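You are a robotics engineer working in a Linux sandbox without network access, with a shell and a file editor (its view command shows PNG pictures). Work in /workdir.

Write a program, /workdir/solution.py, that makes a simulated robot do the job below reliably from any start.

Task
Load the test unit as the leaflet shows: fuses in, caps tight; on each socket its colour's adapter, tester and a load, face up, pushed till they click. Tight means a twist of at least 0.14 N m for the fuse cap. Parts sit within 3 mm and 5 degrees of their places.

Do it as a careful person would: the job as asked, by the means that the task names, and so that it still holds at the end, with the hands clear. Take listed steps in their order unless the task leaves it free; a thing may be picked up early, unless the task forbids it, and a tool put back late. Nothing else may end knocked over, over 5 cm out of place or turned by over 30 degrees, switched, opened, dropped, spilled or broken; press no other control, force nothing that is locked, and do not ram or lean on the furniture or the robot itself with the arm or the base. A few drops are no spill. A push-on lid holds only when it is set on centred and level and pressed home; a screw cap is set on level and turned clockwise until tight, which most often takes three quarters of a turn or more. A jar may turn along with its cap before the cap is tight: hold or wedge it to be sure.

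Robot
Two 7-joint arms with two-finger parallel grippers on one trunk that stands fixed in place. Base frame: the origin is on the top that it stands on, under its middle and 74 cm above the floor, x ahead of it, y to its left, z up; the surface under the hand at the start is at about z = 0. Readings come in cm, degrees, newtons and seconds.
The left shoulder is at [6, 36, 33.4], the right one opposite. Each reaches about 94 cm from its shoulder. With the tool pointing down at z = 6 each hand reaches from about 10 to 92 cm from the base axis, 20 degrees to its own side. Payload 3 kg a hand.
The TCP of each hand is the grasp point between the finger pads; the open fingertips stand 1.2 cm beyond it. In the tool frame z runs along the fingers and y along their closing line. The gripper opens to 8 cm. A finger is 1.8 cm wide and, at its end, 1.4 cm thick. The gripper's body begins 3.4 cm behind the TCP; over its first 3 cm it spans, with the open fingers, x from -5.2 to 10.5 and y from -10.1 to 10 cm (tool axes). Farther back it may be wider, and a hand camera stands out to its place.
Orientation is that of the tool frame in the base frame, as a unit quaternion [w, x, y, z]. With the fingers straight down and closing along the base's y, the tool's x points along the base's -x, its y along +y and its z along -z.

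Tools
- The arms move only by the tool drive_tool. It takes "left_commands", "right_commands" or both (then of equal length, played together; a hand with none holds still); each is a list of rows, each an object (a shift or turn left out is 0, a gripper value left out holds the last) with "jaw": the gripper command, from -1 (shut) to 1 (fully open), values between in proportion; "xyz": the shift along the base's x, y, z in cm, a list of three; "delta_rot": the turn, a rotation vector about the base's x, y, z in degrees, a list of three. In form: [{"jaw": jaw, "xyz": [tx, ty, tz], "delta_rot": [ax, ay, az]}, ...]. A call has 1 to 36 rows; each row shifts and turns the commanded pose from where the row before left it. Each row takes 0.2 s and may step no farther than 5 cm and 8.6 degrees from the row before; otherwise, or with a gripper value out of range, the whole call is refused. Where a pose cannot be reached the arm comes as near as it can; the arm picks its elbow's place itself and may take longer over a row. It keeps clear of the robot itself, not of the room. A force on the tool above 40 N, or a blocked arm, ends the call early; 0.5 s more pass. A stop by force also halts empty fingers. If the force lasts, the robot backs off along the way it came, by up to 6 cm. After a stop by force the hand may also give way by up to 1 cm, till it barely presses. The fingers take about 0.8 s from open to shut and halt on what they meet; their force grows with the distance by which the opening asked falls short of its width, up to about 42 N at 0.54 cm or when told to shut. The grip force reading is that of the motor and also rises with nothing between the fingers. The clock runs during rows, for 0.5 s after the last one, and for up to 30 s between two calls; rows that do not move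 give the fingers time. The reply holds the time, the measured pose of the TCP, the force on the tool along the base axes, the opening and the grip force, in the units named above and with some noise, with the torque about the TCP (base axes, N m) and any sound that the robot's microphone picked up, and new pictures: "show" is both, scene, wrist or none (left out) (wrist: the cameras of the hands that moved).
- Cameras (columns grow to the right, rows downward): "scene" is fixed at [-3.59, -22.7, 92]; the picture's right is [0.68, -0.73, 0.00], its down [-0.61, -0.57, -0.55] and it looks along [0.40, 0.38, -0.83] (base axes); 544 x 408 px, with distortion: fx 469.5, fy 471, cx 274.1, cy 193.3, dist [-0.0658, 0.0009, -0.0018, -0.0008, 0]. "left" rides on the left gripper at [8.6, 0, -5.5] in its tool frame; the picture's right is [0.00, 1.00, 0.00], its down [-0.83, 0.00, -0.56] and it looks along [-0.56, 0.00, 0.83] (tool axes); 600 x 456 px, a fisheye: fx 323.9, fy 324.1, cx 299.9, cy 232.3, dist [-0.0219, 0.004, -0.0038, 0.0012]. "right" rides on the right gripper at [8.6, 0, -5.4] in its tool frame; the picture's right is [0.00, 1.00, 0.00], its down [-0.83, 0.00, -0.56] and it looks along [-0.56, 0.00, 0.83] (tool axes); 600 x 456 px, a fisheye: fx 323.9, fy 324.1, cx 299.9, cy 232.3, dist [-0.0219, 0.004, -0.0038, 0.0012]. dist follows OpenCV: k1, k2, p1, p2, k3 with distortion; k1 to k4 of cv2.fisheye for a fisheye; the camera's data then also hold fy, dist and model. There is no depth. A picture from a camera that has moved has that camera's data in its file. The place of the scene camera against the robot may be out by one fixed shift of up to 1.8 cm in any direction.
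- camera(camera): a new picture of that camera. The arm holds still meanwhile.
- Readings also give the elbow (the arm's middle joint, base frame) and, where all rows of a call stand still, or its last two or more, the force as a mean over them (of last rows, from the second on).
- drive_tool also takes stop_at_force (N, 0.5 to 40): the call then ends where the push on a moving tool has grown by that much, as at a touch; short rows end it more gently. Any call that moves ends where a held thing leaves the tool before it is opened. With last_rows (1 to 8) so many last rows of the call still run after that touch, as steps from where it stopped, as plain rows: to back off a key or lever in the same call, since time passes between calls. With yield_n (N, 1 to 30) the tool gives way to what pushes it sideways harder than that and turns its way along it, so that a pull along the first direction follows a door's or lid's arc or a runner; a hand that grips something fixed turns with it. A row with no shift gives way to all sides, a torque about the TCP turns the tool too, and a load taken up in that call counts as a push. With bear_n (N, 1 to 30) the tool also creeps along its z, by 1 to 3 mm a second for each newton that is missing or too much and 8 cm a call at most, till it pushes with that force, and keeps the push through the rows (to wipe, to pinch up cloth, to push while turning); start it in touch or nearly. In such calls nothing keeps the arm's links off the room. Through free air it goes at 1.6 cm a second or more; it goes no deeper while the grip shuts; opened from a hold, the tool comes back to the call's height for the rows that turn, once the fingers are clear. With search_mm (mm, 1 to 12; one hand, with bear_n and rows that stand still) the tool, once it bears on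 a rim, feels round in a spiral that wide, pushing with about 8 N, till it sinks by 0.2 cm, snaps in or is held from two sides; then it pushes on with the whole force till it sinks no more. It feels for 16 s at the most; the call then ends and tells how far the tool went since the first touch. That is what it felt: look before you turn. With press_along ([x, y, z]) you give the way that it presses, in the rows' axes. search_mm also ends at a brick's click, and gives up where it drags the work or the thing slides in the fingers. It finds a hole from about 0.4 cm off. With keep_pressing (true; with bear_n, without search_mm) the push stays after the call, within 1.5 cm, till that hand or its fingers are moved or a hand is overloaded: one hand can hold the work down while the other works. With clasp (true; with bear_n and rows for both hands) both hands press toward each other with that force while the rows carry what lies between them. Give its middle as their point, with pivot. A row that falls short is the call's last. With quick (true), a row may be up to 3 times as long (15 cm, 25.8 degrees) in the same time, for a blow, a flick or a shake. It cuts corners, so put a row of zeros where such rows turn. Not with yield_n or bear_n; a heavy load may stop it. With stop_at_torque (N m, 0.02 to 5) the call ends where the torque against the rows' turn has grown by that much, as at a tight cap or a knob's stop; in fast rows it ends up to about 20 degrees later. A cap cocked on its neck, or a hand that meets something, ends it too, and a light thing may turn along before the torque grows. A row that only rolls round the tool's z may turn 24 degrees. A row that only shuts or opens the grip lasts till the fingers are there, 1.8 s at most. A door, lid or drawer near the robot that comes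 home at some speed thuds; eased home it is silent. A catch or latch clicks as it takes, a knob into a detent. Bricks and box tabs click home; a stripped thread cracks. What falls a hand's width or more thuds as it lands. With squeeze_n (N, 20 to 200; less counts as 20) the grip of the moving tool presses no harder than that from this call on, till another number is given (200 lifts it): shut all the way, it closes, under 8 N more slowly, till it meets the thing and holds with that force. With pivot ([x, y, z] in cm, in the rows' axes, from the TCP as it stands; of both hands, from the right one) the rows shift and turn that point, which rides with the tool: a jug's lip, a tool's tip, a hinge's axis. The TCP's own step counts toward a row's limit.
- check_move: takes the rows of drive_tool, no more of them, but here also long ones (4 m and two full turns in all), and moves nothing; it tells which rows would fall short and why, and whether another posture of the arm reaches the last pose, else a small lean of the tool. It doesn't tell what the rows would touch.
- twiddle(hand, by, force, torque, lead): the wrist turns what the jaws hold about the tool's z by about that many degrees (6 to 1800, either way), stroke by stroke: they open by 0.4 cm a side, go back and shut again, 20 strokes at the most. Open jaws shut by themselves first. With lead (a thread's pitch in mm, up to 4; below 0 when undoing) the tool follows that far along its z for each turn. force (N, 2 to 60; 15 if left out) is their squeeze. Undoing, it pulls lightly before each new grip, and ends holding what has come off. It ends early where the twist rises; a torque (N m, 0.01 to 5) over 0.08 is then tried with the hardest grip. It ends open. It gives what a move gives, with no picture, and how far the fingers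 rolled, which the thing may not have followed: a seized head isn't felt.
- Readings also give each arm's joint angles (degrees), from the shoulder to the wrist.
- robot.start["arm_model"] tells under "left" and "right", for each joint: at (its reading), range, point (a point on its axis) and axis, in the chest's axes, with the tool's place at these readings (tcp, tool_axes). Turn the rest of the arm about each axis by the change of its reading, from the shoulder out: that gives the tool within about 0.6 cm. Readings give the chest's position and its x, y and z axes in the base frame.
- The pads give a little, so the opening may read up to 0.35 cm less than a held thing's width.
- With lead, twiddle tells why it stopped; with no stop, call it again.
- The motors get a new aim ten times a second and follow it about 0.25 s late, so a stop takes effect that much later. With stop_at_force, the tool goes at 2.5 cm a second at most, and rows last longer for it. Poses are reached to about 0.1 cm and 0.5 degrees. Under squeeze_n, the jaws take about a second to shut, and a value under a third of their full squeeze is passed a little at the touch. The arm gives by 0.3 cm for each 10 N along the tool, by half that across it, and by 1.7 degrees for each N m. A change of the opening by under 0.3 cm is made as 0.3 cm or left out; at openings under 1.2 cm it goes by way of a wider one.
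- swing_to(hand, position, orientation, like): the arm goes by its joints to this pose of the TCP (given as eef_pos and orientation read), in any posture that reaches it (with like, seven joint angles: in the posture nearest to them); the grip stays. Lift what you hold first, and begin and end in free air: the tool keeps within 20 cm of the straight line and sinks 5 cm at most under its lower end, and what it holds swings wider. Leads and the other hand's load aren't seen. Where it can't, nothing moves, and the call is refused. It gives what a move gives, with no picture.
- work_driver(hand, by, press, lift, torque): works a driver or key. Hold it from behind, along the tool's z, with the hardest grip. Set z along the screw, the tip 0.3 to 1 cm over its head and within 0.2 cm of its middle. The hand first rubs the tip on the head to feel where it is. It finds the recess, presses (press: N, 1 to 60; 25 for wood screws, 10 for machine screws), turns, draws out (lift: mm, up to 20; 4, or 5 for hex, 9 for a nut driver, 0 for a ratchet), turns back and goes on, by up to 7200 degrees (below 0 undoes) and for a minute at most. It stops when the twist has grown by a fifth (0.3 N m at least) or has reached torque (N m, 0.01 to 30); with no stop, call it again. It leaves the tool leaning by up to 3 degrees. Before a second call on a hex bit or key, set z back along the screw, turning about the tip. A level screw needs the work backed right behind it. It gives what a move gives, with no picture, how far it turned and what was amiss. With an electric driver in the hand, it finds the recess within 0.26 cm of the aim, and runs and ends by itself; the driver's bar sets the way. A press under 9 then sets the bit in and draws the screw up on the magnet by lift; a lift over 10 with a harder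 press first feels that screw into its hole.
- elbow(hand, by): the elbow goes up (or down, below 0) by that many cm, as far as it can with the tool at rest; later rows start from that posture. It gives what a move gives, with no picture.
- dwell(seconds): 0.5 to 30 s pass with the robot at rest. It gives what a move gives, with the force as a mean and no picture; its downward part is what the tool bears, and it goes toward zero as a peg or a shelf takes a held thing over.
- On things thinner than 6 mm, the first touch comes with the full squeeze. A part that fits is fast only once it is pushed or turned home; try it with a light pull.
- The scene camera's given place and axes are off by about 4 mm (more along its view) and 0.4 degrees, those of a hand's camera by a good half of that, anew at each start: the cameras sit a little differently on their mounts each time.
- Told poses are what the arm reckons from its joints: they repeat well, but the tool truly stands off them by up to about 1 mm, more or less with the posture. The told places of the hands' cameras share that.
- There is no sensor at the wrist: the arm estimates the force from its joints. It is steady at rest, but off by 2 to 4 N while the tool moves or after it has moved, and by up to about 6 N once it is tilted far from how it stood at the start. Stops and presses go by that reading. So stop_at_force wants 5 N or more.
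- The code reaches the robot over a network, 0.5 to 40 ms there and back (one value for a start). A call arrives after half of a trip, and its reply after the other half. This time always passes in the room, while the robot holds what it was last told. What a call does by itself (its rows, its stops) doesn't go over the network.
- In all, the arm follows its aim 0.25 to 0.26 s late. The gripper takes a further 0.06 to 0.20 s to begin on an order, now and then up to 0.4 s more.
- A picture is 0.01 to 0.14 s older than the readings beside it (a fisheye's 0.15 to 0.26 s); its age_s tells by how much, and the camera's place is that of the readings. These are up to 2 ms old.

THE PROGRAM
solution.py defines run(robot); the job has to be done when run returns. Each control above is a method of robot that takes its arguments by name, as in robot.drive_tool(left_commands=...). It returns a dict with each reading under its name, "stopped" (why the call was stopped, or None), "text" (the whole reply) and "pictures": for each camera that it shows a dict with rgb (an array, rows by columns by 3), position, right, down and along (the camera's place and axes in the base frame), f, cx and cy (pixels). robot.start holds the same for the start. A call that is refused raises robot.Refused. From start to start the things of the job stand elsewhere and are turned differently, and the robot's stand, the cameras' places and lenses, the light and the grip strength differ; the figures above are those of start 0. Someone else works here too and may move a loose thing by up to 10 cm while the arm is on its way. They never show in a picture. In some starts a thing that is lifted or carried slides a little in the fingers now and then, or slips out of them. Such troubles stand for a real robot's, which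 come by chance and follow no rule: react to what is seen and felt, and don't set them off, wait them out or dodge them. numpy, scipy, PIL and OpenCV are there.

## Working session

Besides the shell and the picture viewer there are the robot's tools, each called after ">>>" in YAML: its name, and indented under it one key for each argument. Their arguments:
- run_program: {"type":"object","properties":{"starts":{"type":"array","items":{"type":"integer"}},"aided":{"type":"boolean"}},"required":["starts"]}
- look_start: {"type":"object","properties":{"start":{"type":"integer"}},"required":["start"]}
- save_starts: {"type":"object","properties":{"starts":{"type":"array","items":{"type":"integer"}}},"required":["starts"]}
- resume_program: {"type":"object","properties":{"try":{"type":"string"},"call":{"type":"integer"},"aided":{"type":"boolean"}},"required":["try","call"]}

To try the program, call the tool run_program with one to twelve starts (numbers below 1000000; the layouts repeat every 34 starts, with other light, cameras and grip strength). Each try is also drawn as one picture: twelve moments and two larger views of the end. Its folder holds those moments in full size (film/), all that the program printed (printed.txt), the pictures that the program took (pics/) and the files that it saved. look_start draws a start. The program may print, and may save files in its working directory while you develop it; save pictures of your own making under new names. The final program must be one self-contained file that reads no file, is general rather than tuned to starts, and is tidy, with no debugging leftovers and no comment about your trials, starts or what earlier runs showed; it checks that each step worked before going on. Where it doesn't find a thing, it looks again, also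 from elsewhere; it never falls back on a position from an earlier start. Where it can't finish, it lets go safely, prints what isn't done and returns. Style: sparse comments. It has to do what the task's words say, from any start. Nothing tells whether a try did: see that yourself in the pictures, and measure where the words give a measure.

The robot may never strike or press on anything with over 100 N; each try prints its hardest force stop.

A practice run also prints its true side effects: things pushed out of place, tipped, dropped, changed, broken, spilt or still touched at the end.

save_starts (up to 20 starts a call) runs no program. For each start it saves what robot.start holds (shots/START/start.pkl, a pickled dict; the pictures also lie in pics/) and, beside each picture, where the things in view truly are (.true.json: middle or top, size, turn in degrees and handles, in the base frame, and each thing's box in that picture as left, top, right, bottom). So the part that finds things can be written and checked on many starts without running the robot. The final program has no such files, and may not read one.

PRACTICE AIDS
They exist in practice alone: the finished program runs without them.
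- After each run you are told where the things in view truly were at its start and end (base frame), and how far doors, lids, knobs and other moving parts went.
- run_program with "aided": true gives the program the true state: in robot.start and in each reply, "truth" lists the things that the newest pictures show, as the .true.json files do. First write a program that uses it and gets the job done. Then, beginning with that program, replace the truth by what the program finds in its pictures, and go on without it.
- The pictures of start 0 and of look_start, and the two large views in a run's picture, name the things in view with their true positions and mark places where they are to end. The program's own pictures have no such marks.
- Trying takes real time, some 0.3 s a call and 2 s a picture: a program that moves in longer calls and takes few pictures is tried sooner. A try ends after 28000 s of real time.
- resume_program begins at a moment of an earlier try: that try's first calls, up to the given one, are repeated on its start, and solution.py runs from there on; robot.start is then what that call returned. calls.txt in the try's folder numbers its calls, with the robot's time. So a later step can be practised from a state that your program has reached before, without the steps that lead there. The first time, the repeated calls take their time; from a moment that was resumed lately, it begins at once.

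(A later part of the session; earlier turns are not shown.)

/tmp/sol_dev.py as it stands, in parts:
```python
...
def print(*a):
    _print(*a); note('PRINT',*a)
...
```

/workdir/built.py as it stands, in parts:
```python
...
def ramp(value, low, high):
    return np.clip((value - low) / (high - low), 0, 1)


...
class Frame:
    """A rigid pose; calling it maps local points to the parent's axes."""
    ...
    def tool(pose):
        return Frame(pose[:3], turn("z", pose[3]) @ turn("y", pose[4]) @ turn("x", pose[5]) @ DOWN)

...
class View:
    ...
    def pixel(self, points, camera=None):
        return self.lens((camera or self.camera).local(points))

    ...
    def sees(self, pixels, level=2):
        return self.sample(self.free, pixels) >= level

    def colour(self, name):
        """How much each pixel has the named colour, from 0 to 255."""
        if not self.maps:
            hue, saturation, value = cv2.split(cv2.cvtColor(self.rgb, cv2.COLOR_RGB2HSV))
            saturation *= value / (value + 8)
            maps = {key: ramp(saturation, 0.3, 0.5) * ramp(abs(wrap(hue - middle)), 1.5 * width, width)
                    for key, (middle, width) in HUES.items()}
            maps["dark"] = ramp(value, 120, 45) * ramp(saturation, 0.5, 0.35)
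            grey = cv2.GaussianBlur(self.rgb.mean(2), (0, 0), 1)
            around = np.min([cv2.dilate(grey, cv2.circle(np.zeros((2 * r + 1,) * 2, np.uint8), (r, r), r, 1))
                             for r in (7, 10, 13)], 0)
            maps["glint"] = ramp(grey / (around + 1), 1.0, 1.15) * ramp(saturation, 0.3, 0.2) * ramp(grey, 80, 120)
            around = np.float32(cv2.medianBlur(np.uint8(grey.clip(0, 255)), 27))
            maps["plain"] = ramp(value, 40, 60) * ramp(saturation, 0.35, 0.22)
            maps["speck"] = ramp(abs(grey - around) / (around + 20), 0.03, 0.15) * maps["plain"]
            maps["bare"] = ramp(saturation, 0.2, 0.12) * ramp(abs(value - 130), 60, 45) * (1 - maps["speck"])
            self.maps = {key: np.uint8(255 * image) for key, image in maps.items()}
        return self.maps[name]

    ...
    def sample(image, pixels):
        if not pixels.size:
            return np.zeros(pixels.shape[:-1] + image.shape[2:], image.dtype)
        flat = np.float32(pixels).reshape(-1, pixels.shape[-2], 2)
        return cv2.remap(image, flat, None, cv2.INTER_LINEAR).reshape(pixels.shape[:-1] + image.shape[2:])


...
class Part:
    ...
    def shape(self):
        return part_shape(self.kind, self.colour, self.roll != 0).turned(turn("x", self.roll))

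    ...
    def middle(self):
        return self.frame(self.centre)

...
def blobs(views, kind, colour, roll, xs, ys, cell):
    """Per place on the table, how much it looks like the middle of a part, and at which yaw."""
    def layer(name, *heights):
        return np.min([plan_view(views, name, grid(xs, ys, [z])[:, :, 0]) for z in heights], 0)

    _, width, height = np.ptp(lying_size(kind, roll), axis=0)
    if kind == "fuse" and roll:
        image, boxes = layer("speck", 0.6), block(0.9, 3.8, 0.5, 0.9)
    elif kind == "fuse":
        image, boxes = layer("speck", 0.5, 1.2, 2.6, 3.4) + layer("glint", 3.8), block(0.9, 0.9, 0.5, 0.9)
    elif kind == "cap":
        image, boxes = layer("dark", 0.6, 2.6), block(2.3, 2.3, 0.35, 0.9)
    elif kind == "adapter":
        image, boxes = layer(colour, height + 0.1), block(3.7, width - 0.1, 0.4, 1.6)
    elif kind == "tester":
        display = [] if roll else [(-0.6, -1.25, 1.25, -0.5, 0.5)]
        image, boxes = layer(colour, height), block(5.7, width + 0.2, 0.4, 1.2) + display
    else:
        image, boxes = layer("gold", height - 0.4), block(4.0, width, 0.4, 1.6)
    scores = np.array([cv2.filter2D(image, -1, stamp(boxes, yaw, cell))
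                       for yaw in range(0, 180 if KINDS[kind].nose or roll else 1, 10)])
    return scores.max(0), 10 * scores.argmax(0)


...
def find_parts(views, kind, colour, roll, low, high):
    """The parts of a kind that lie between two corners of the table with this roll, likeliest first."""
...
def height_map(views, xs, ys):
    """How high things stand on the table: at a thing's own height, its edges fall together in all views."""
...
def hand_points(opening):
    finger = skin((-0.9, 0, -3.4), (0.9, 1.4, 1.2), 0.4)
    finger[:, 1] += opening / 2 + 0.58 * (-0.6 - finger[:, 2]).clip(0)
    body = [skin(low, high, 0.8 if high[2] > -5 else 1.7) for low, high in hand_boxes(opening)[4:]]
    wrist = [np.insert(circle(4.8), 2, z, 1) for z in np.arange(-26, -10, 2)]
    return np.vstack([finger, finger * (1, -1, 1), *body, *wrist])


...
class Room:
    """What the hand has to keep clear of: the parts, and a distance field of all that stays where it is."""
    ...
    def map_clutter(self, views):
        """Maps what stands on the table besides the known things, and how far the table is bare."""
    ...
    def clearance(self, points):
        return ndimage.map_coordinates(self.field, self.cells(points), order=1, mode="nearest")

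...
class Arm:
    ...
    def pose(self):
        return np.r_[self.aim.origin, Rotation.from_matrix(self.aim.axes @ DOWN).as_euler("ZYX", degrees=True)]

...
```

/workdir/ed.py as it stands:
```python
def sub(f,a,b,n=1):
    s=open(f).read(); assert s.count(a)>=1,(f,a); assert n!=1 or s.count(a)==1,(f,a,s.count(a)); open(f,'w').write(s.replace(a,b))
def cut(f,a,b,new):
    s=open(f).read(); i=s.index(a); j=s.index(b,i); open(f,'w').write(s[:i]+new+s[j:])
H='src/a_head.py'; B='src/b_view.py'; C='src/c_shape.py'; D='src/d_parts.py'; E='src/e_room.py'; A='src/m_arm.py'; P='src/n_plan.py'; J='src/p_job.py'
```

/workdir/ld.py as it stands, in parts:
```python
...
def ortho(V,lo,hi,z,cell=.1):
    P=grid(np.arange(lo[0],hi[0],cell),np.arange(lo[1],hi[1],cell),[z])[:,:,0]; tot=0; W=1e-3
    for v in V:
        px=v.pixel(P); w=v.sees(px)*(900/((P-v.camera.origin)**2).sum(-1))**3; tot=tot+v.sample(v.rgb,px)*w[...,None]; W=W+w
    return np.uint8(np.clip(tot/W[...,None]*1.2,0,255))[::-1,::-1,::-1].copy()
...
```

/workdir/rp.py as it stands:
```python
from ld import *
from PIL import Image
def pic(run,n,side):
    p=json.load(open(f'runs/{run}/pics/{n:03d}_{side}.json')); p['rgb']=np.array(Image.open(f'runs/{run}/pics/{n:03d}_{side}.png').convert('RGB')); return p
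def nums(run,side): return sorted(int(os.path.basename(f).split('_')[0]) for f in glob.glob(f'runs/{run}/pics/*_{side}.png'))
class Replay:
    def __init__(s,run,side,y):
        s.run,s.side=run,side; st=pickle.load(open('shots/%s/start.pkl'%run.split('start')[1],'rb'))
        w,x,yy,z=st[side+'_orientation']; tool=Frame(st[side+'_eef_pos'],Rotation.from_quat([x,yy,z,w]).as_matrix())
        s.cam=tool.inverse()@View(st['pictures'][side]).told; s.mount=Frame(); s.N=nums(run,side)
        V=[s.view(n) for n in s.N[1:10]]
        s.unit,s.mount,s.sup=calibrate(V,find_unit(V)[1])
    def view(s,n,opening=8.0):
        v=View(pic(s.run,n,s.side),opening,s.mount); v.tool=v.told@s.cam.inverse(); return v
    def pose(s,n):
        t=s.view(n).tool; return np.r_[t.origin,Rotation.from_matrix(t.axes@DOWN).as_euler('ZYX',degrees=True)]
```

```bash
cd /workdir && tail -c 2200 src/p_job.py && cat src/m_arm.py && cat mk.py && cat ld.py
```

```text
es = {channel: 0 for channel in range(4) if kind not in RESTS_ON or (RESTS_ON[kind], channel) in self.done}
        while tries:
            channels = [channel for channel in tries if (kind, channel) in fitted]
            channels = channels or [channel for channel in tries if tries[channel] == min(tries.values())]
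            channel = channels[0]
            try:
                self.recover()
                new = (kind, channel) not in fitted
                if new:
                    part, channel = self.choose(kind, channels)
                    self.bring(part, channel)
                self.secure(fitted[kind, channel], channel, new)
                self.done.add((kind, channel))
                del tries[channel]
            except (Failed, self.robot.Refused) as why:
                print(f"{COLOURS[channel]} channel, {kind}: {why}")
                self.plan.avoid.append(self.target)
                tries[channel] += 1
                if tries[channel] == TRIES:
                    del tries[channel]

    def recover(self):
        """Gets the hand up and empty, and the list of loose parts up to date."""
        if self.gripping and not self.held:
            self.let_go()
        self.rise()
        if self.held:
            self.put_down(None)
        if self.stale:
            self.take_stock()

    def finish(self):
        """Leaves the hand empty and clear of the work."""
        for _ in range(3 if self.room else 0):
            try:
                self.stale = False
                self.recover()
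                if self.travel(tool_at(self.room.unit, (-5, 0, 30, 0, 0, 0))):
                    return
            except (Failed, self.robot.Refused) as why:
                print("Clearing the hand:", why)


def run(robot):
    job = Job(robot)
    try:
        job.locate()
        for kind in KINDS:
            job.fit_all(kind)
    except (Failed, robot.Refused) as why:
        print("Stopped:", why)
    job.finish()
    left = [f"{kind} of the {COLOURS[channel]} channel" for kind in KINDS for channel in range(4)
            if (kind, channel) not in job.done]
    print("Not done: " + ", ".join(left) if left else "The test unit is loaded.")
class Arm:
    """One arm. Rows are steps from the commanded pose, so that pose is kept here as `aim`."""

    def __init__(self, robot, side):
        self.robot, self.side, self.reply = robot, side, robot.start
        model = robot.start["arm_model"][side]
        self.shoulder = np.add(model["point"][0], robot.start["chest position"])
        low, high = model["range"][6]
        self.sense = np.sign(model["axis"][0][2])
        self.mid_roll, self.half_roll = -self.sense * (low + high) / 2, (high - low) / 2
        self.aim, self.mount, self.clicked = self.frame, Frame(), False

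    def read(self, name):
        return self.reply[f"{self.side}_{name}"]

    @property
    def frame(self):
        w, x, y, z = self.read("orientation")
        return Frame(self.read("eef_pos"), Rotation.from_quat([x, y, z, w]).as_matrix())

    @property
    def pose(self):
        return np.r_[self.aim.origin, Rotation.from_matrix(self.aim.axes @ DOWN).as_euler("ZYX", degrees=True)]

    def look(self):
        picture = self.robot.camera(camera=self.side)["pictures"][self.side]
        view = View(picture, self.read("grip_width"), self.mount)
        view.tool = self.frame
        return view

    def polar(self, pose):
        """The pose with the wrist's radius and bearing from the shoulder for x and y, and the wrist's roll for yaw."""
        x, y, _ = Frame.tool(pose)((0, 0, -WRIST)) - self.shoulder
        bearing = math.degrees(math.atan2(y, x))
        return math.hypot(x, y), bearing, pose[2], wrap(pose[3] - bearing - self.mid_roll) + self.mid_roll, *pose[4:]

    def reaches(self, pose):
        """A quick estimate, from how far the forearm's end is from the shoulder and from the other arm."""
        tool = Frame.tool(pose)
        span = tool((0, 0, -WRIST)) - self.shoulder
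        along, roll = span @ tool.axes[:, 2], pose[3] - math.degrees(math.atan2(span[1], span[0]))
        distance = math.hypot(along, math.sqrt(max(0, span @ span - along ** 2)) - 8.8)
        apart = math.hypot(span[0], span[1] + 2 * self.shoulder[1])
        return 21.3 < distance < 70 and apart > 21 and abs(wrap(roll - self.mid_roll)) < self.half_roll - 10

    def foot_gap(self, pose):
        """How much farther the camera and the fingers are from the arm's own foot than they have to be."""
        points = Frame.tool(pose)([CAMERA_IN_TOOL, (0, 4.3, 0), (0, -4.3, 0)])
        least = np.r_[11.3, 11.9 - 1.6 * (3.2 - points[1:, 2]).clip(0)]
        foot = self.shoulder[:2] + (0.4, -0.7 * np.sign(self.shoulder[1]))
        return (np.linalg.norm(points[:, :2] - foot, axis=1) - least).min()

    def arc(self, start, goal):
        """Poses that take the wrist round the shoulder, which keeps it out of the arm's dead zone."""
        poses = []
        for radius, bearing, z, roll, *lean in np.linspace(self.polar(start), self.polar(goal), 25)[1:]:
            wrist = Frame.tool((*self.shoulder + radius * turn("z", bearing)[:, 0], bearing + roll, *lean))
            poses.append(np.array([*wrist((0, 0, WRIST))[:2], z, bearing + roll, *lean]))
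        return poses

    def rows(self, poses, step=4.8, spin=8.4):
        """Evenly filled rows along the polyline through the poses."""
        frames = [self.aim] + [Frame.tool(pose) for pose in poses]
        places = np.array([f.origin for f in frames])
        turns = Rotation.from_matrix([f.axes for f in frames])
        cost = np.maximum(np.linalg.norm(np.diff(places, axis=0), axis=1) / step,
                          np.degrees((turns[1:] * turns[:-1].inv()).magnitude()) / spin)
        clock = np.r_[0, np.cumsum(np.where(cost > 1.2, np.ceil(cost), cost + 1e-6))]
        ticks = np.linspace(0, clock[-1], int(np.ceil(clock[-1] - 1e-3)) + 1 + (clock[-1] <= 1e-3))
        places = np.transpose([np.interp(ticks, clock, c) for c in places.T])
        turns = Slerp(clock, turns)(ticks)
        steps = zip(np.diff(places, axis=0), (turns[1:] * turns[:-1].inv()).as_rotvec(degrees=True))
        return [{"xyz": shift.tolist(), "delta_rot": angles.tolist()} for shift, angles in steps]

    def can_follow(self, poses):
        rows = self.rows(poses, 15, 25)
        reply = self.robot.check_move(**{f"{self.side}_commands": rows[:36]})
        return "every row is in reach" in reply["text"]

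    def send(self, rows, **options):
        """Plays the rows and returns why they ended early, or None."""
        for first in range(0, len(rows), 36):
            start, chunk = self.aim, rows[first:first + 36]
            self.reply = self.robot.drive_tool(**{f"{self.side}_commands": chunk}, **options)
            self.clicked |= "snap" in str(self.reply.get("heard"))
            for row in chunk:
                spin = Rotation.from_rotvec(row.get("delta_rot", (0, 0, 0)), degrees=True).as_matrix()
                self.aim = Frame(self.aim.origin + row.get("xyz", 0), spin @ self.aim.axes)
            stopped = self.reply["stopped"] or ("out of reach" if "out of reach" in self.reply["text"] else None)
            if stopped and "stop_at_force" in options and "now the measured" not in stopped:
                way = unit_vector(self.aim.origin - start.origin)
                self.aim = Frame(start.origin + way * ((self.frame.origin - start.origin) @ way), start.axes)
            elif stopped or "bear_n" in options:
                self.aim = self.frame
            if stopped:
                return stopped
        return None

    def move(self, *poses, step=4.8, spin=8.4, opening=None, rest=0, **options):
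        if spin > 8.4 and np.linalg.norm(self.aim.axes[:, 2] - Frame.tool(poses[-1]).axes[:, 2]) > 1e-4:
            spin = 8.4  # only a pure roll may be faster
        rows = self.rows(poses, step, spin) + [{}] * rest
        if opening is not None:
            rows[0]["jaw"] = opening / 4 - 1
        stopped = self.send(rows, **options)
        if rest and not stopped:  # at rest in free air, the reading shows how far the aim has drifted
            drift = self.aim.inverse() @ self.frame
            self.aim = self.aim.nudged(0.7 * np.r_[drift.origin, Rotation.from_matrix(drift.axes).as_rotvec(True)])
        return stopped

    def unwind(self):
        """Rows let the joints twist against each other; this brings them back to the plain posture."""
        joints = self.read("joint angles")
        if abs(joints[2]) < 28:
            return None
        _, bearing, _, roll, pitch, _ = self.polar(self.pose)
        x, y, z, w = Rotation.from_matrix(self.aim.axes).as_quat().tolist()
        wrist = (0, joints[5], -self.sense * roll) if abs(pitch) < 30 else joints[4:]
        like = np.array([self.sense * bearing, joints[1], 0, joints[3], *wrist])
        try:
            self.reply = self.robot.swing_to(hand=self.side, position=self.aim.origin.tolist(),
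                                             orientation=[w, x, y, z], like=like.tolist())
        except self.robot.Refused:
            return None
        if self.reply["stopped"]:
            self.aim = self.frame
        return self.reply["stopped"]

    def stand_by(self, bearing=None, pitch=0):
        """Draws the hand up and in; with a bearing, it then swings that far out to its own side."""
        radius, now, *_ = self.polar(self.pose)
        way = [np.r_[self.shoulder[:2] + min(radius, 42) * turn("z", now)[:2, 0], 35, 0, 0, 0]]
        if bearing is not None:
            place = self.shoulder[:2] + 36 * turn("z", bearing * np.sign(self.shoulder[1]))[:2, 0]
            way += self.arc(way[0], np.r_[place, 38, 0, pitch, 0])
        self.move(*way, rest=1)


import sys,glob
src=''.join(open(f).read() for f in sorted(glob.glob('/workdir/src/*.py')))
if sys.argv[1]=='final': out=''.join(l for l in src.splitlines(True) if '#DBG' not in l).rstrip()+'\n'
else: out=src+open('/workdir/devtail.py').read()+'\n'+open('/workdir/'+sys.argv[1]).read()
open('/workdir/solution.py','w').write(out); compile(out,'solution.py','exec'); print(len(out.split('\n')),'lines')
import glob,sys,types
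def source(): return ''.join(open(f).read() for f in sorted(glob.glob('/workdir/src/*.py')))
import os
if open('/workdir/built.py').read()!=source(): open('/workdir/built.py','w').write(source())
sys.path.insert(0,'/workdir')
from built import *
import pickle,time,json
from tools import montage
np.set_printoptions(precision=2,suppress=True,linewidth=200)
def rec(run):
    f=open(glob.glob(f'/workdir/runs/{run}*/rec.pkl')[0] if '_' not in run else f'/workdir/runs/{run}/rec.pkl','rb'); out=[]
    while True:
        try: n,k,d=pickle.load(f)
        except EOFError: return out
        for p in (d.get('pictures') or {}).values(): p['rgb']=cv2.imdecode(p['rgb'],1)
        out.append((n,k,d))
def pics(R): return [p for n,k,d in R if n=='camera' for p in d['pictures'].values()]
def show(v,rot=True):
    im=np.uint8(np.clip(v.rgb*(.6+.2*v.free[...,None]),0,255))[...,::-1]
    return cv2.rotate(im,cv2.ROTATE_180) if rot else im.copy()
def truths(R,upto=None):
    T={}
    for n,k,d in R[:upto]:
        for t in d.get('truth') or []: T[(t['name'],tuple(t['centre']))]=t
    return list(T.values())
def survey(run,n=9):
    R=rec(run); idx=[i for i,r in enumerate(R) if r[0]=='camera'][:n]
    V=[]
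    for i in idx:
        h=R[i][1]['camera']; d=[x[2] for x in R[:i] if 'time' in x[2]][-1]; w,x,y,z=d[h+'_orientation']
        v=View(R[i][2]['pictures'][h],d[h+'_grip_width']); v.tool=Frame(d[h+'_eef_pos'],Rotation.from_quat([x,y,z,w]).as_matrix()); V.append(v)
    return V,truths(R,idx[-1]+1),R
RUNS=sorted([p.split('/')[-2] for p in glob.glob('/workdir/runs/02[4567]*/rec.pkl')],key=lambda r:int(r.split('start')[1]))
def looks(run,skip=9):
    R=rec(run); last=R[0][2]; out=[]
    for i,(n,k,d) in enumerate(R):
        if 'time' in d: last=d
        if n=='camera':
            h=k['camera']; w,x,y,z=last[h+'_orientation']
            out.append((d['pictures'][h],Frame(last[h+'_eef_pos'],Rotation.from_quat([x,y,z,w]).as_matrix()),last[h+'_grip_width'],last.get('truth')))
    return out[skip:]

def calibrated(run):
    V,T,R=survey(run)
    y=min((20,-20,30),key=lambda y:abs(y-np.mean([t['centre'][1] for t in T if t['name']=='power adapter'])+23.5))
    u,m,sup=calibrate(V,Frame.flat(45.3,y+.3))
    for v in V: v.camera=v.told@m
    return V,T,u,m,sup
def overlay(v,shape,F,level=2,k=3,crop=True,reach=3,pad=25):
    "F in camera axes"
    P,A,Tg,w=shape.match(v,F,reach,level); px=v.lens(F(P))
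    im=cv2.resize(np.uint8(255*np.clip(v.rgb/230,0,1)**.7)[...,::-1],None,fx=k,fy=k,interpolation=cv2.INTER_CUBIC)
    for p,t in zip(px,w): cv2.circle(im,tuple(np.int32((p+.5)*k).tolist()),1,(255,0,255) if t>.5 else (255,255,0),-1)
    if crop and len(px):
        a=np.int32(np.maximum(px.min(0)-pad,0)*k); b=np.int32((px.max(0)+pad)*k); im=im[a[1]:b[1],a[0]:b[0]]
    return cv2.rotate(im,cv2.ROTATE_180)
def R_(n): return [r for r in RUNS if r.endswith('start%d'%n)][0]
def ortho(V,lo,hi,z,cell=.1):
    P=grid(np.arange(lo[0],hi[0],cell),np.arange(lo[1],hi[1],cell),[z])[:,:,0]; tot=0; W=1e-3
    for v in V:
        px=v.pixel(P); w=v.sees(px)*(900/((P-v.camera.origin)**2).sum(-1))**3; tot=tot+v.sample(v.rgb,px)*w[...,None]; W=W+w
    return np.uint8(np.clip(tot/W[...,None]*1.2,0,255))[::-1,::-1,::-1].copy()
def draw(im,p,hi,cell=.1,col=(255,0,255),txt=''):
    (x0,y0,_),(x1,y1,_)=p.size; Q=p.frame([(x0,y0,0),(x1,y0,0),(x1+p.nose,0,0),(x1,y1,0),(x0,y1,0)])[:,:2]
    q=np.int32((np.array(hi)-Q)[:,::-1]/cell); cv2.polylines(im,[q],True,col,1); cv2.putText(im,txt,tuple(q.max(0).tolist()),0,.4,col)
```

```bash
cd /workdir && cat src/n_plan.py && cat runs/055_start121/printed.txt && ls shots | tr '\n' ' ' && ls runs | tail -40 && df -h /workdir
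```

```text
# hold: the tool's pose in the part's axes. direct: whether the part can be fitted, or rolled toward face up, so.
Grip = collections.namedtuple("Grip", "cost hold opening direct")
CARRY = 13.0
LOOK_HEIGHT = 3.6
RELAY_COST = 5.0


def tool_at(frame, hold):
    return np.r_[frame(hold[:3]), frame.yaw + hold[3], hold[4:]]


def raised(pose, by):
    return pose + (0, 0, by, 0, 0, 0)


def above(pose, by):
    """A pose on the way down to this one. A hand that leans far comes in along its fingers."""
    axis = Frame.tool(pose).axes[:, 2] if pose[4] > 40 else np.array([0, 0, -1])
    return pose + np.r_[axis * by / axis[2], 0, 0, 0]


def hover(pose):
    """The pose at carrying height from which the hand comes down; it leans back with the tool."""
    low, axis = above(pose, LOOK_HEIGHT), Frame.tool(pose).axes[:, 2]
    return low + np.r_[axis * max(0, CARRY - low[2]) / axis[2], 0, 0, 0]


def descent(pose):
    return [hover(pose), above(pose, LOOK_HEIGHT), pose]


def swing(yaw, pitch):
    """How far a part that is held so is rolled when the hand leans over to its other side."""
    return yaw * np.sign(pitch) if abs(yaw) == 90 and pitch in (-25, 55) else 0


@functools.cache
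def hand_depth(opening, pitch, bank):
    return -Frame.tool((0, 0, 0, 0, pitch, bank))(hand_points(opening))[:, 2].min()


@functools.cache
def grip_options(kind, roll):
    """The ways to take a part from the table, simplest first. Plugs may be taken askew or end to end."""
    (low, high), (_, nose, (x, _, z)) = lying_size(kind, roll), KINDS[kind]
    middle, length, floor = (low[0] + nose) / 2, nose - low[0], low[2] + 0.2
    stances = [(lift, 0, gap, 0) for lift in (0, 0.5, 1.0) for gap in (0.75, 0.4)]
    stances += [(-1.2, 0, 0.6, 0)] if kind == "fuse" else [(0, bank, 0.7, 0) for bank in (-15, 15)]
    if nose:
        turns = [(x + shift, 0, yaw, high[1] + abs(wrap(yaw, 180)) / 45, 0.7 * abs(shift) + abs(wrap(yaw, 180)) / 20)
                 for yaw in (0, -20, 20, 160, 180, 200) for shift in (0, -0.8, 0.7, 1.4)]
        turns += [(middle, 0, yaw + skew, length / 2 + abs(skew) / 50, 1.5 + abs(skew) / 15)
                  for yaw in (-90, 90) for skew in (0, -15, 15)]
        stances += [(lift, 0, *fingers) for lift in (0, 0.5) for fingers in ((0.5, 0.3), (0.5, -0.3), (0.2, 0))]
    elif roll:
        turns = [(0, y, yaw, high[0], abs(y - 3.4) / 2) for yaw in (-90, 90) for y in (0, 0.6, 1.9, 3.4, 4.0)]
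        turns += [(0, high[1] / 2, yaw, high[1] / 2, 2) for yaw in (0, 180)]
        z, floor = 0, low[2] + 0.08
    else:
        turns = [(*shift * turn("z", yaw)[:2, 0], yaw, high[1], abs(yaw) / 300 + 2 * abs(shift))
                 for yaw in range(-180, 180, 15) for shift in (0, -0.5, 0.5)]
    options = []
    for (x, y, yaw, half, cost), pitch, (lift, bank, gap, side) in itertools.product(
            turns, (0, 8, 15, 25, 35, 45, 55, 60, 65, -25 if roll else -15), stances):
        opening = min(8, round(2 * (half + gap), 1))
        height = max(z + lift, floor + hand_depth(opening, pitch, bank))
        if height < (1.05 if nose and abs(abs(yaw) - 90) < 20 else high[2] + 0.65):
            cost += abs(pitch) / (40 if pitch > 0 else 15) + abs(bank) / 10 + 1.5 * abs(lift) + abs(side)
            direct = not bank and lift >= 0 and not (nose and yaw)
            if roll:
                direct = abs(wrap(roll + swing(yaw, pitch))) < abs(roll) and not (bank or side) and (nose or y > 3)
                cost *= 0.5 if direct else 1
            elif nose and abs(abs(yaw) - 90) < 20:  # a high finger would slip off the plug's tip
                cost += 4 * (height - z)
            options.append(Grip(cost, np.array([x, y + side, height, yaw, pitch, bank], float), opening, bool(direct)))
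    return sorted(options, key=lambda grip: grip.cost)


class Planner:
    """Chooses grips, places to put things down and ways for one arm."""

    def __init__(self, arm, room):
        self.arm, self.room, self.avoid = arm, room, []

    def reaches(self, pose):
        way = descent(pose) + [raised(hover(pose), 7)]
        return all(self.arm.reaches(one) and self.arm.foot_gap(one) > -0.3 for one in way)

    def home(self, kind, channel):
        """The frame of a part that is fitted; a cap's before it is screwed down."""
        x, z = {"fuse": (HOLDER_X, 4.2), "cap": (HOLDER_X, 6.3), "adapter": (0, PORT_Z), "tester": (-5.0, PORT_Z),
                "load": (-10.55, PORT_Z)}[kind]
        return self.room.unit @ Frame((x, CHANNEL_Y[channel], z))

    def fits(self, part, grip, home):
        """Whether the part can be brought home in this grip."""
        x, _, z, _, pitch, _ = grip.hold * (bool(part.nose), 1, 1, 1, 1, 1)
        if abs(pitch) > 35 or z > part.grip[2] + 0.55:
            return False
        pose, back = (tool_at(home @ Frame((-by, 0, 0)), (x, 0, z, 0, pitch, 0)) for by in (0, part.nose + 0.7))
        if not all(self.arm.reaches(one) for one in (pose, back, raised(back, 9))):
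            return False
        points = Frame.tool(pose)(hand_points(grip.opening))
        others = [other for other in self.room.fitted.values() if part.nose or other.kind == "cap"]
        return self.room.gaps(points[points[:, 2] > pose[2] + 0.5], others).min() > 0.4

    def grip(self, part, home, limit, without=None):
        """The cheapest grip, or None. It costs more if the part has to be put down and taken anew."""
        best, fits = None, {}
        near = [other for other in self.room.parts
                if other is not without and np.linalg.norm(other.middle - part.middle) < 18]
        for grip in grip_options(part.kind, part.roll):
            if grip.cost >= limit:
                break
            key = grip.hold[0] * part.nose, grip.hold[2], grip.hold[4]
            if grip.direct and key not in fits:
                fits[key] = home is None or part.roll != 0 or self.fits(part, grip, home)
            pose, direct = tool_at(part.frame, grip.hold), grip.direct and fits[key]
            cost = grip.cost + RELAY_COST * (home is not None and not direct)
            if cost >= limit or not self.arm.reaches(pose):
                continue
            cost += self.risk(pose, grip.opening, near, limit - cost)
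            if cost < limit and self.reaches(pose):
                best, limit = grip._replace(cost=cost, direct=direct), cost
        return best

    def risk(self, pose, opening, parts, limit=np.inf):
        points = hand_points(opening)
        cost = sum(8 / (1 + ((wrap(pose - bad) / (1.5, 1.5, 0.4, 15, 4, 7)) ** 2).sum()) for bad in self.avoid)
        cost += 3 * max(0, 1 - self.arm.foot_gap(pose)) ** 2
        rough = cost + risk(self.room.gaps(Frame.tool(pose)(points[::7]), [])) if cost < limit else cost
        if rough >= limit:
            return rough
        gaps = self.room.gaps(Frame.tool(pose)(points), parts)
        gaps[0] = min(gaps[0], self.room.clearance(Frame.tool(hover(pose))(points[::3])).min() - 0.1)
        return cost + risk(gaps)

    def blockers(self, part, home):
        """The loose parts that would be in the way, or shut in, once this one is fitted."""
        if not part.nose:
            return []
        half = part.size[1][1] + 3.2
        lane = home(grid(np.linspace(part.size[0][0] - 4, 0, 12), np.linspace(-half, half, 12), [1 - PORT_Z]))
        return [other for other in self.room.loose
                if other is not part and other.distance(lane.reshape(-1, 3)).min() < 0]

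    def crowding(self, part, home):
        """A list with the loose neighbour, if any, that is better moved away before this part is taken."""
        grip = self.grip(part, home, 60)
        best, limit = [], (grip.cost if grip else 60) - 1.5 * RELAY_COST
        for other in self.room.loose:
            if other is not part and np.linalg.norm(other.middle - part.middle) < 10:
                then = self.grip(part, home, limit, other)
                first = then and self.grip(other, None, limit - then.cost)
                if first:
                    best, limit = [other], first.cost + then.cost
        return best

    def spot(self, part, hold, opening, home):
        """A bare place to put the held part, from where it can be taken well; with no home, one off the lanes."""
        room = self.room
        local = grid(np.arange(-32, 3, 1.5), np.arange(-33, 34, 1.5), [1.2]).reshape(-1, 3)
        places = room.unit(local)
        space = np.min([room.clearance(places)] + [other.distance(places) for other in room.parts], 0)
        space = np.minimum(space, 2 * ndimage.map_coordinates(room.bare, room.cells(places)[:2], order=1) - 2)
        costs = 20 * np.exp(-space / 2.5) + np.linalg.norm(local[:, :2] - (-12, 0), axis=1) / 8
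        costs += 0.2 * (32 - np.linalg.norm(places[:, :2] - self.arm.shoulder[:2], axis=1)).clip(0)
        in_lanes = (local[:, 0] > -22.5) & (abs(local[:, 1]) < 19.5)
        allowed = (space > (2.5 if part.upright else 4)) & ~(in_lanes & (home is None))
        best, limit = None, 25
        for rank, index in enumerate(sorted(np.flatnonzero(allowed), key=lambda index: costs[index])):
            if limit < costs[index] + 2 + rank / 4:
                break
            for yaw in sorted(range(-150, 181, 30), key=abs):
                frame = Frame.flat(*places[index, :2], -part.size[0][2], room.unit.yaw + yaw)
                frame = frame @ Frame(part.centre * (-1, -1, 0))
                pose, cost = tool_at(frame, hold), costs[index] + abs(yaw) / 30
                if cost + 1 < limit and self.reaches(pose):
                    cost += self.risk(pose, opening, room.parts, limit - cost)
                    again = self.grip(Part(part.kind, part.colour, frame, part.roll), home,
                                      min(limit - cost, RELAY_COST))
                    if again:
                        best, limit = frame, cost + again.cost
        return best

    def route(self, goal, points):
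        """The lowest way to a pose over the table on which these points of the hand keep clear."""
        ways = []
        for height in (CARRY, 20, 28, 37):
            ends = [raised(pose, max(0, height - pose[2])) for pose in (self.arm.pose, goal)]
            way = [ends[0], *self.arm.arc(*ends)]
            gaps = [self.room.clearance(Frame.tool(pose)(points)).min() for pose in way]
            ways.append((min(gaps), way + [goal]))
            if min(gaps) > min(2.0, gaps[0] - 0.2, gaps[-1] - 0.2):
                return way + [goal]
        return max(ways, key=lambda way: way[0])[1]


red channel, load: the load slipped out
green channel, load: something is in the hand's way
green channel, load: no load was found
green channel, load: no load was found
green channel, load: no load was found
green channel, load: no load was found
Not done: load of the green channel
0 1 10 109 11 110 113 116 12 121 13 14 15 16 17 18 19 2 20 21 22 23 24 25 26 27 28 29 3 30 31 32 33 4 5 6 7 8 9 048_start102
048_start103
048_start104
048_start105
048_start106
048_start107
048_start108
048_start109
048_start110
048_start111
048_start112
048_start113
050_start109
051_start109
052_start109
053_start109
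054_start102
054_start103
054_start104
054_start105
054_start106
054_start107
054_start108
054_start109
054_start110
054_start111
054_start112
054_start113
055_start114
055_start115
055_start116
055_start117
055_start118
055_start119
055_start120
055_start121
055_start122
055_start123
055_start124
055_start125
Filesystem      Size  Used Avail Use% Mounted on
/dev/vda        252G   17G   65G  21% /
```

```bash
cd /workdir && cat > t89.py <<'E'
from rp import *
import built
R=Replay('055_start121','left',20)
P={n:R.pose(n) for n in R.N if n>700}
N=list(P); starts=[i for i,n in enumerate(N) if P[n][2]>22 and abs(P[n][3]-30)<2 and P[n][1]<0]
print([N[i] for i in starts])
ims=[]
for i in starts[:2]:
  for n in N[i:i+24]:
    if P[n][2]<16: break
    v=R.view(n); p=v.pixel(np.array([[22.5,6.2,2.8]]))
    if v.sees(p)[0]:
        print(n,P[n].round(),cv2.cvtColor(v.sample(v.rgb,p)[None],cv2.COLOR_RGB2HSV)[0,0])
        x,y=np.int32(p[0]); im=cv2.copyMakeBorder(np.uint8(v.rgb.clip(0,255))[...,::-1],50,50,50,50,0)[y:y+100,x:x+100]
        im=cv2.resize(im,None,fx=2,fy=2); cv2.putText(im,str(n),(2,14),0,.5,(255,0,255)); ims.append(im)
while len(ims)%6: ims.append(np.zeros_like(ims[0]))
cv2.imwrite('v/g.png',np.vstack([np.hstack(ims[i:i+6]) for i in range(0,len(ims),6)]))
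E
python3 t89.py
```

```text
[769, 795, 945, 994, 1043]
769 [ 42. -12.  25.  30.  20.   0.] [ 50.13   0.76 171.94]
771 [ 25. -11.  24.  15.  24.  -0.] [ 59.95   0.05 166.67]
773 [25.  6. 24. -0. 24. -0.] [ 59.62   0.54 171.38]
775 [40.  8. 21. 65. 12. -0.] [ 43.52   0.82 163.74]
777 [43.  9. 25. -0. 20.  0.] [ 48.6    0.78 173.04]
779 [ 40.  22.  21. -65.  12.  -0.] [ 40.21   0.82 142.37]
781 [26. 24. 24.  0. 24.  0.] [ 50.3    0.78 153.1 ]
783 [ 25.  42.  24. -15.  24.   0.] [ 38.11   0.58 103.8 ]
785 [ 42.  42.  25. -30.  20.  -0.] [ 37.86   0.8  117.65]
795 [45. -7. 24. 30. 20.  0.] [ 46.83   0.8  155.79]
797 [28. -6. 23. 15. 24. -0.] [ 59.97   0.04 167.86]
799 [29. 11. 23. -0. 24. -0.] [ 59.17   0.31 178.85]
801 [43. 13. 20. 65. 12. -0.] [ 41.39   0.83 144.5 ]
805 [ 43.  27.  20. -65.  12.  -0.] [ 39.03   0.82 128.74]
807 [29. 29. 23.  0. 24.  0.] [ 43.01   0.83 148.83]
809 [ 28.  47.  23. -15.  24.  -0.] [ 37.55   0.52 105.52]
815 [ 23.  39.  18. -14.  48.   0.] [37.86  0.87 96.94]
817 [23. 25. 18. -0. 48. -0.] [ 39.22   0.85 152.18]
819 [23. 12. 18. 14. 48. -0.] [ 60.14   0.36 174.74]
821 [22. -2. 18. 28. 48. -0.] [ 59.99   0.37 196.56]
823 [ 31. -19.  17.   0.  15.  -0.] [ 59.95   0.51 189.22]
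825 [31. -2. 17. -0. 15. -0.] [ 49.67   0.35 173.58]
827 [31. 15. 17. -0. 15. -0.] [ 59.95   0.46 164.02]
829 [31. 32. 17.  0. 15.  0.] [ 39.11   0.82 120.92]
```

View /workdir/v/g.png

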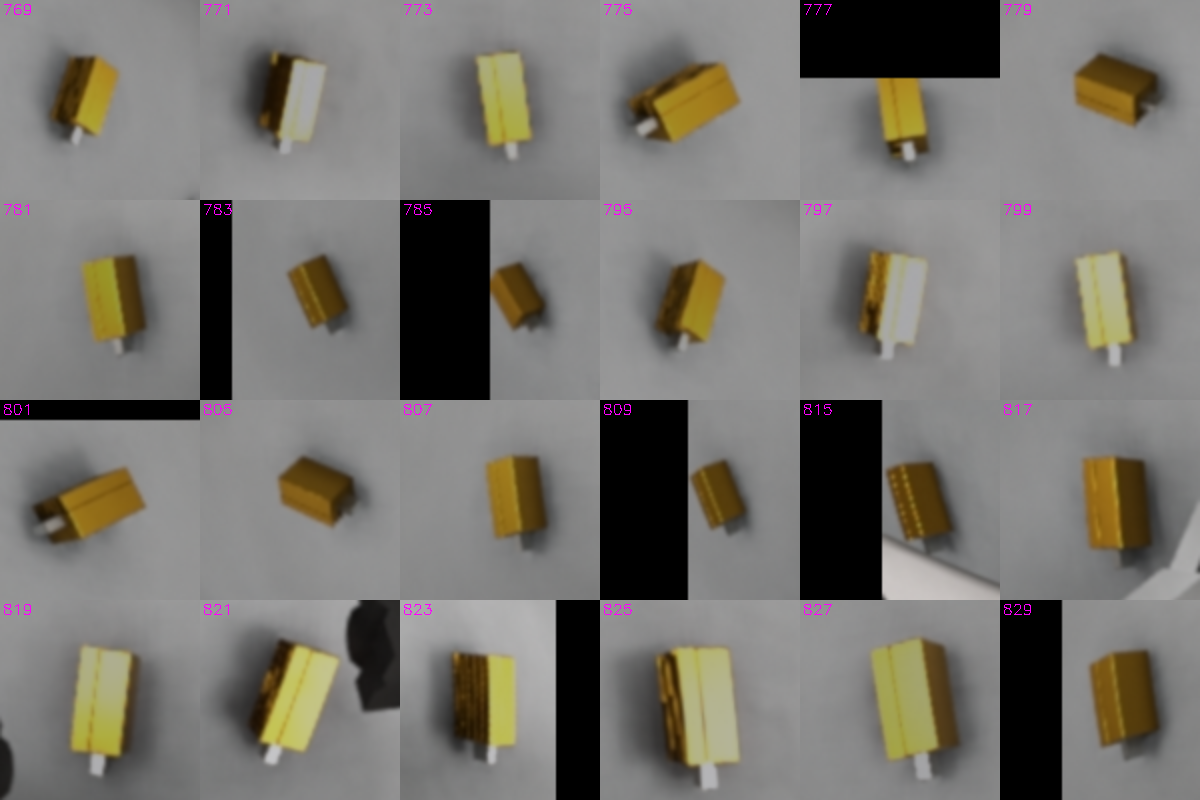

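```bash
cd /workdir && python3 - <<'E'
from ed import *
sub(B,'''            maps["dark"] =''','''            pale_yellow = ramp(saturation, 0.1, 0.25) * ramp(abs(hue - 55), 12, 8) * ramp(value, 130, 150)
            maps["gleam"] = np.maximum(maps["gold"], pale_yellow)  # smooth gold mirrors the light
            maps["dark"] =''')
sub(D,'layer("gold", height - 0.4)','layer("gleam" if roll else "gold", height - 0.4)')
E
cat > t90.py <<'E'
from rp import *
import built
R=Replay('055_start121','left',20)
P={n:R.pose(n) for n in R.N if n>700}
corners=R.unit.origin[:2]+((-46,-48),(22,48))
N=list(P); starts=[i for i,n in enumerate(N) if P[n][2]>22 and abs(P[n][3]-30)<2 and P[n][1]<0]
for i in starts:
    V=[]
    for n in N[i:i+24]:
        if P[n][2]<16: break
        V.append(R.view(n))
    for W in (V[:9],V[:14],V):
        f=sorted([p for roll in (0,90,180) for p in find_parts(W,'load',None,roll,*corners)],key=lambda p:-p.score)
        print(N[i],len(W),' '.join('%d:%.0f,%.0f=%.2f'%(p.roll,*p.middle[:2],p.score) for p in f if p.score>.45))
E
python3 t90.py; grep -l "load 90\|load 180\|load -90\|load -180" runs/*/log.txt
```

```text
769 9 0:46,-3=0.82 180:46,-3=0.82 0:36,-10=0.77 180:36,-10=0.77 0:51,-11=0.76 180:51,-11=0.76 90:22,6=0.76 90:46,-3=0.58 0:22,7=0.48 180:22,7=0.48 90:50,-11=0.45
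769 9 0:46,-3=0.82 180:46,-3=0.82 0:36,-10=0.77 180:36,-10=0.77 0:51,-11=0.76 180:51,-11=0.76 90:22,6=0.76 90:46,-3=0.58 0:22,7=0.48 180:22,7=0.48 90:50,-11=0.45
769 9 0:46,-3=0.82 180:46,-3=0.82 0:36,-10=0.77 180:36,-10=0.77 0:51,-11=0.76 180:51,-11=0.76 90:22,6=0.76 90:46,-3=0.58 0:22,7=0.48 180:22,7=0.48 90:50,-11=0.45
795 9 90:22,6=0.85 0:50,-11=0.82 180:50,-11=0.82 0:36,-10=0.81 180:36,-10=0.81 0:46,-3=0.66 180:46,-3=0.66 90:46,-2=0.54 90:50,-12=0.52 90:36,-10=0.49
795 14 0:50,-11=0.82 180:50,-11=0.82 180:36,-10=0.81 0:36,-10=0.81 90:23,6=0.77 0:46,-3=0.66 180:46,-3=0.66 90:46,-2=0.54 90:50,-12=0.52 90:36,-10=0.51
795 24 0:36,-10=0.84 180:36,-10=0.84 0:50,-11=0.80 180:50,-11=0.80 0:46,-3=0.76 180:46,-3=0.76 90:22,6=0.63 90:50,-12=0.57 90:36,-10=0.54
945 9 90:22,6=0.82
945 14 90:23,6=0.77
945 24 90:22,6=0.80
994 9 90:22,6=0.84
994 14 90:23,6=0.78
994 24 90:22,6=0.70
1043 9 90:22,6=0.83
1043 14 90:23,6=0.84
1043 24 90:23,6=0.75
runs/041_start26/log.txt
runs/041_start27/log.txt
runs/041_start29/log.txt
runs/041_start30/log.txt
runs/041_start31/log.txt
runs/041_start32/log.txt
runs/041_start4/log.txt
runs/041_start6/log.txt
runs/041_start7/log.txt
runs/042_start41/log.txt
runs/045_start85/log.txt
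runs/045_start89/log.txt
runs/047_start85/log.txt
runs/054_start113/log.txt
```

```bash
cd /workdir && sed -n 780,800p runs/055_start121/calls.txt | cut -c1-330; ls runs/055_start121; cat runs/055_start116/printed.txt; ls runs/055_start116; head -c 600 runs/055_start116/calls.txt
```

```text
780 1016.8 s drive_tool
781 1016.8 s camera
782 1018.3 s drive_tool
783 1018.3 s camera
784 1020.0 s drive_tool
785 1020.0 s camera
786 1038.6 s drive_tool
787 1038.6 s check_move
788 1042.7 s drive_tool
789 1042.7 s camera
790 1043.5 s drive_tool
791 1045.5 s drive_tool
792 1046.9 s drive_tool
793 1046.9 s camera
794 1048.0 s drive_tool
795 1051.4 s drive_tool
796 1051.4 s camera
797 1053.0 s drive_tool
798 1054.7 s drive_tool
799 1054.7 s camera
800 1055.7 s drive_tool
calls.txt
film
film.png
pics
printed.txt
solution.py
red channel, tester: the red tester is not in its place
The test unit is loaded.
calls.txt
film
film.png
pics
printed.txt
solution.py
1 5.0 s drive_tool
2 6.3 s drive_tool
3 8.0 s drive_tool
4 8.1 s camera
5 9.7 s drive_tool
6 9.7 s camera
7 11.3 s drive_tool
8 11.3 s camera
9 13.7 s drive_tool
10 13.7 s camera
11 16.1 s drive_tool
12 16.1 s camera
13 18.5 s drive_tool
14 18.5 s camera
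15 20.9 s drive_tool
16 20.9 s camera
17 22.5 s drive_tool
18 22.5 s camera
19 24.1 s drive_tool
20 24.1 s camera
21 39.6 s drive_tool
22 39.6 s check_move
23 42.8 s drive_tool
24 42.8 s camera
25 43.5 s drive_tool
26 45.6 s drive_tool
27 47.0 s drive_tool
28 48.1 s drive_tool
29 49.6 s drive_tool
30 49.7 s camera
31 50.5 s drive_tool
32 52.2 
```

```bash
cd /workdir && ls runs/055_start121/pics | grep png | sed -n '/^76/,/^81/p' | tr '\n' ' '; cat > t91.py <<'E'
from rp import *
R=Replay('055_start121','left',20)
for n in R.N:
    if 740<n<800: print(n,R.pose(n).round(1))
E
python3 t91.py; grep -c check_move runs/055_start121/calls.txt; grep camera runs/055_start121/calls.txt | sed -n '150,200p' | tr '\n' ' '
```

```text
761_left.png 765_left.png 769_left.png 771_left.png 773_left.png 775_left.png 777_left.png 779_left.png 781_left.png 783_left.png 785_left.png 789_left.png 795_left.png 797_left.png 799_left.png 801_left.png 803_left.png 805_left.png 807_left.png 809_left.png 811_left.png 743 [44.4  8.9 12.4  0.2  0.3 -0. ]
746 [34.4  8.8  4.  -0.3 -0.1  0. ]
755 [39.8  9.  12.6  0.3  0.1 -0.4]
757 [39.3 23.8 12.5  0.1  0.1 -0.3]
761 [21.5  8.1  5.2 -0.2 14.7 -0. ]
765 [21.5  8.2  1.6 -0.2 15.2 -0.1]
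769 [ 42.2 -11.7  24.9  30.3  20.    0.2]
771 [ 25.2 -11.3  24.4  14.8  24.   -0.2]
773 [25.5  6.1 24.5 -0.1 24.1 -0.3]
775 [39.9  7.8 20.8 64.7 11.8 -0.1]
777 [43.1  9.2 24.9 -0.  19.8  0.3]
779 [ 40.   22.4  20.9 -65.2  11.9  -0.1]
781 [25.6 24.1 24.4  0.3 24.   0.2]
783 [ 25.4  41.6  24.5 -15.   24.    0.2]
785 [ 42.3  41.9  24.9 -30.3  20.2  -0.1]
789 [ 35.5  -9.7   5.1 -25.7  -0.1  -0.3]
795 [45.3 -6.7 23.9 29.9 19.9  0.3]
797 [28.3 -6.3 23.4 15.1 23.9 -0.1]
799 [28.6 11.1 23.5 -0.2 24.  -0.2]
31
904 1191.4 s camera 906 1192.7 s camera 908 1194.1 s camera 910 1195.5 s camera 912 1196.8 s camera 914 1206.1 s camera 916 1207.7 s camera 918 1209.2 s camera 920 1210.8 s camera 922 1212.4 s camera 924 1216.7 s camera 926 1218.2 s camera 928 1219.9 s camera 930 1221.4 s camera 932 1223.1 s camera 934 1237.9 s camera 936 1239.5 s camera 938 1241.0 s camera 940 1243.4 s camera 942 1245.7 s camera 944 1248.1 s camera 946 1250.5 s camera 948 1252.0 s camera 950 1253.5 s camera 952 1260.4 s camera 954 1261.8 s camera 956 1263.1 s camera 958 1264.5 s camera 960 1265.8 s camera 962 1274.8 s camera 964 1276.4 s camera 966 1277.9 s camera 968 1279.5 s camera 970 1281.0 s camera 972 1285.3 s camera 974 1286.8 s camera 976 1288.4 s camera 978 1289.9 s camera 980 1291.5 s camera 982 1305.7 s camera 984 1307.2 s camera 986 1308.8 s camera 988 1311.1 s camera 990 1313.5 s camera 992 1315.8 s camera 994 1318.1 s camera 996 1319.7 s camera 998 1321.2 s camera 1000 1328.3 s camera 1002 1329.7 s camera 1004 1331.0 s camera 
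```

```bash
cd /workdir && grep -v check_move runs/055_start121/calls.txt | cat -n | sed -n 758,797p | tr '\n' ';' | tr -s ' \t' ' '; python3 - <<'E'
import cv2,numpy as np
a=[cv2.rotate(cv2.imread(f'runs/055_start121/pics/{n}_left.png'),cv2.ROTATE_180) for n in (789,797)]
cv2.imwrite('v/g.png',np.hstack(a))
E
```

```text
 758 784 1020.0 s drive_tool; 759 785 1020.0 s camera; 760 786 1038.6 s drive_tool; 761 788 1042.7 s drive_tool; 762 789 1042.7 s camera; 763 790 1043.5 s drive_tool; 764 791 1045.5 s drive_tool; 765 792 1046.9 s drive_tool; 766 793 1046.9 s camera; 767 794 1048.0 s drive_tool; 768 795 1051.4 s drive_tool; 769 796 1051.4 s camera; 770 797 1053.0 s drive_tool; 771 798 1054.7 s drive_tool; 772 799 1054.7 s camera; 773 800 1055.7 s drive_tool; 774 801 1057.4 s drive_tool; 775 802 1059.5 s drive_tool; 776 803 1060.5 s drive_tool; 777 804 1061.8 s drive_tool; 778 805 1062.7 s drive_tool; 779 806 1064.2 s drive_tool; 780 807 1065.9 s drive_tool; 781 808 1067.2 s drive_tool; 782 809 1068.4 s drive_tool; 783 810 1069.3 s drive_tool; 784 811 1069.3 s camera; 785 812 1070.8 s drive_tool; 786 813 1070.8 s camera; 787 814 1073.4 s drive_tool; 788 816 1077.3 s drive_tool; 789 817 1077.3 s camera; 790 818 1078.2 s drive_tool; 791 819 1080.2 s drive_tool; 792 820 1081.3 s drive_tool; 793 821 1081.3 s camera; 794 822 1082.5 s drive_tool; 795 823 1084.0 s drive_tool; 796 824 1084.0 s camera; 797 825 1085.8 s drive_tool;
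```

View /workdir/v/g.png

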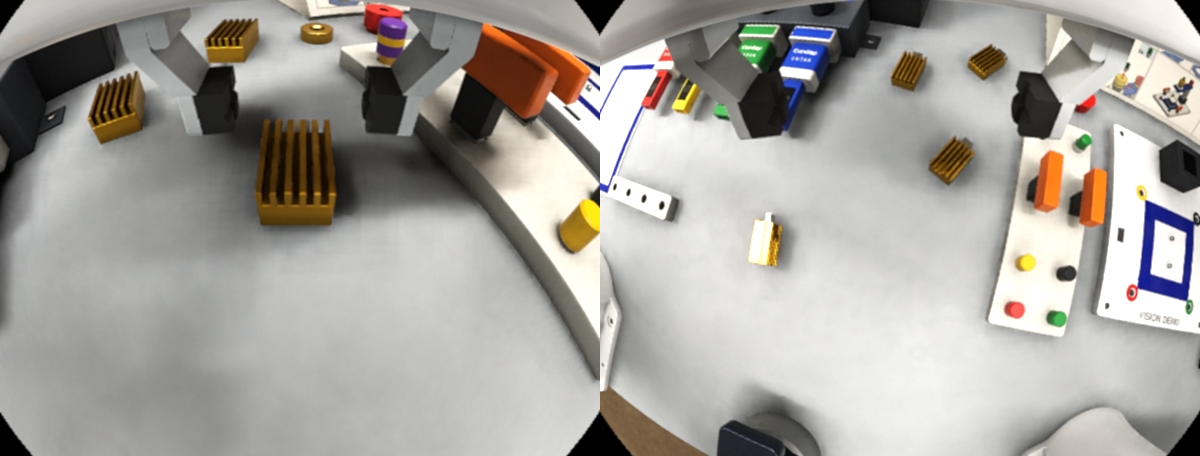

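```bash
cd /workdir && cat > t92.py <<'E'
from rp import *
import built
R=Replay('055_start121','left',20)
class Ar: 
    def __init__(s,y): s.shoulder=np.array([6,y,33.4])
room=Room(R.unit,[Ar(36),Ar(-36)])
out=[]
for N in (R.N[1:10],[n for n in R.N if 769<=n<=785],[n for n in R.N if 795<=n<=811]):
    V=[R.view(n) for n in N]
    xs,ys=np.arange(15,60,.35),np.arange(-40,5,.35)
    h=height_map(V,xs,ys)
    room.map_clutter(V)
    top=np.array([[ (room.clearance(np.c_[np.full(20,x),np.full(20,y),np.arange(20)*.6])<0.05).sum()*.6 for y in ys] for x in xs])
    o=ortho(V,(15,-40),(60,5),4,.1)
    f=lambda a: cv2.resize(cv2.applyColorMap(np.uint8(a[::-1,::-1]*20),cv2.COLORMAP_JET),o.shape[1::-1],interpolation=cv2.INTER_NEAREST)
    out.append(np.hstack([o,f(h),f(top)]))
    T=Frame.tool((35.6,-9.8,1.5,-25.7,0,0))(hand_points(4.3)); print(room.clearance(T).min(), T[room.clearance(T).argmin()])
cv2.imwrite('v/g.png',np.vstack(out))
E
python3 t92.py
```

```text
-1.5 [ 32.09 -19.32   5.57]
-0.21229693 [ 33.86 -11.35   1.07]
0.087308764 [ 33.86 -11.35   1.07]
```

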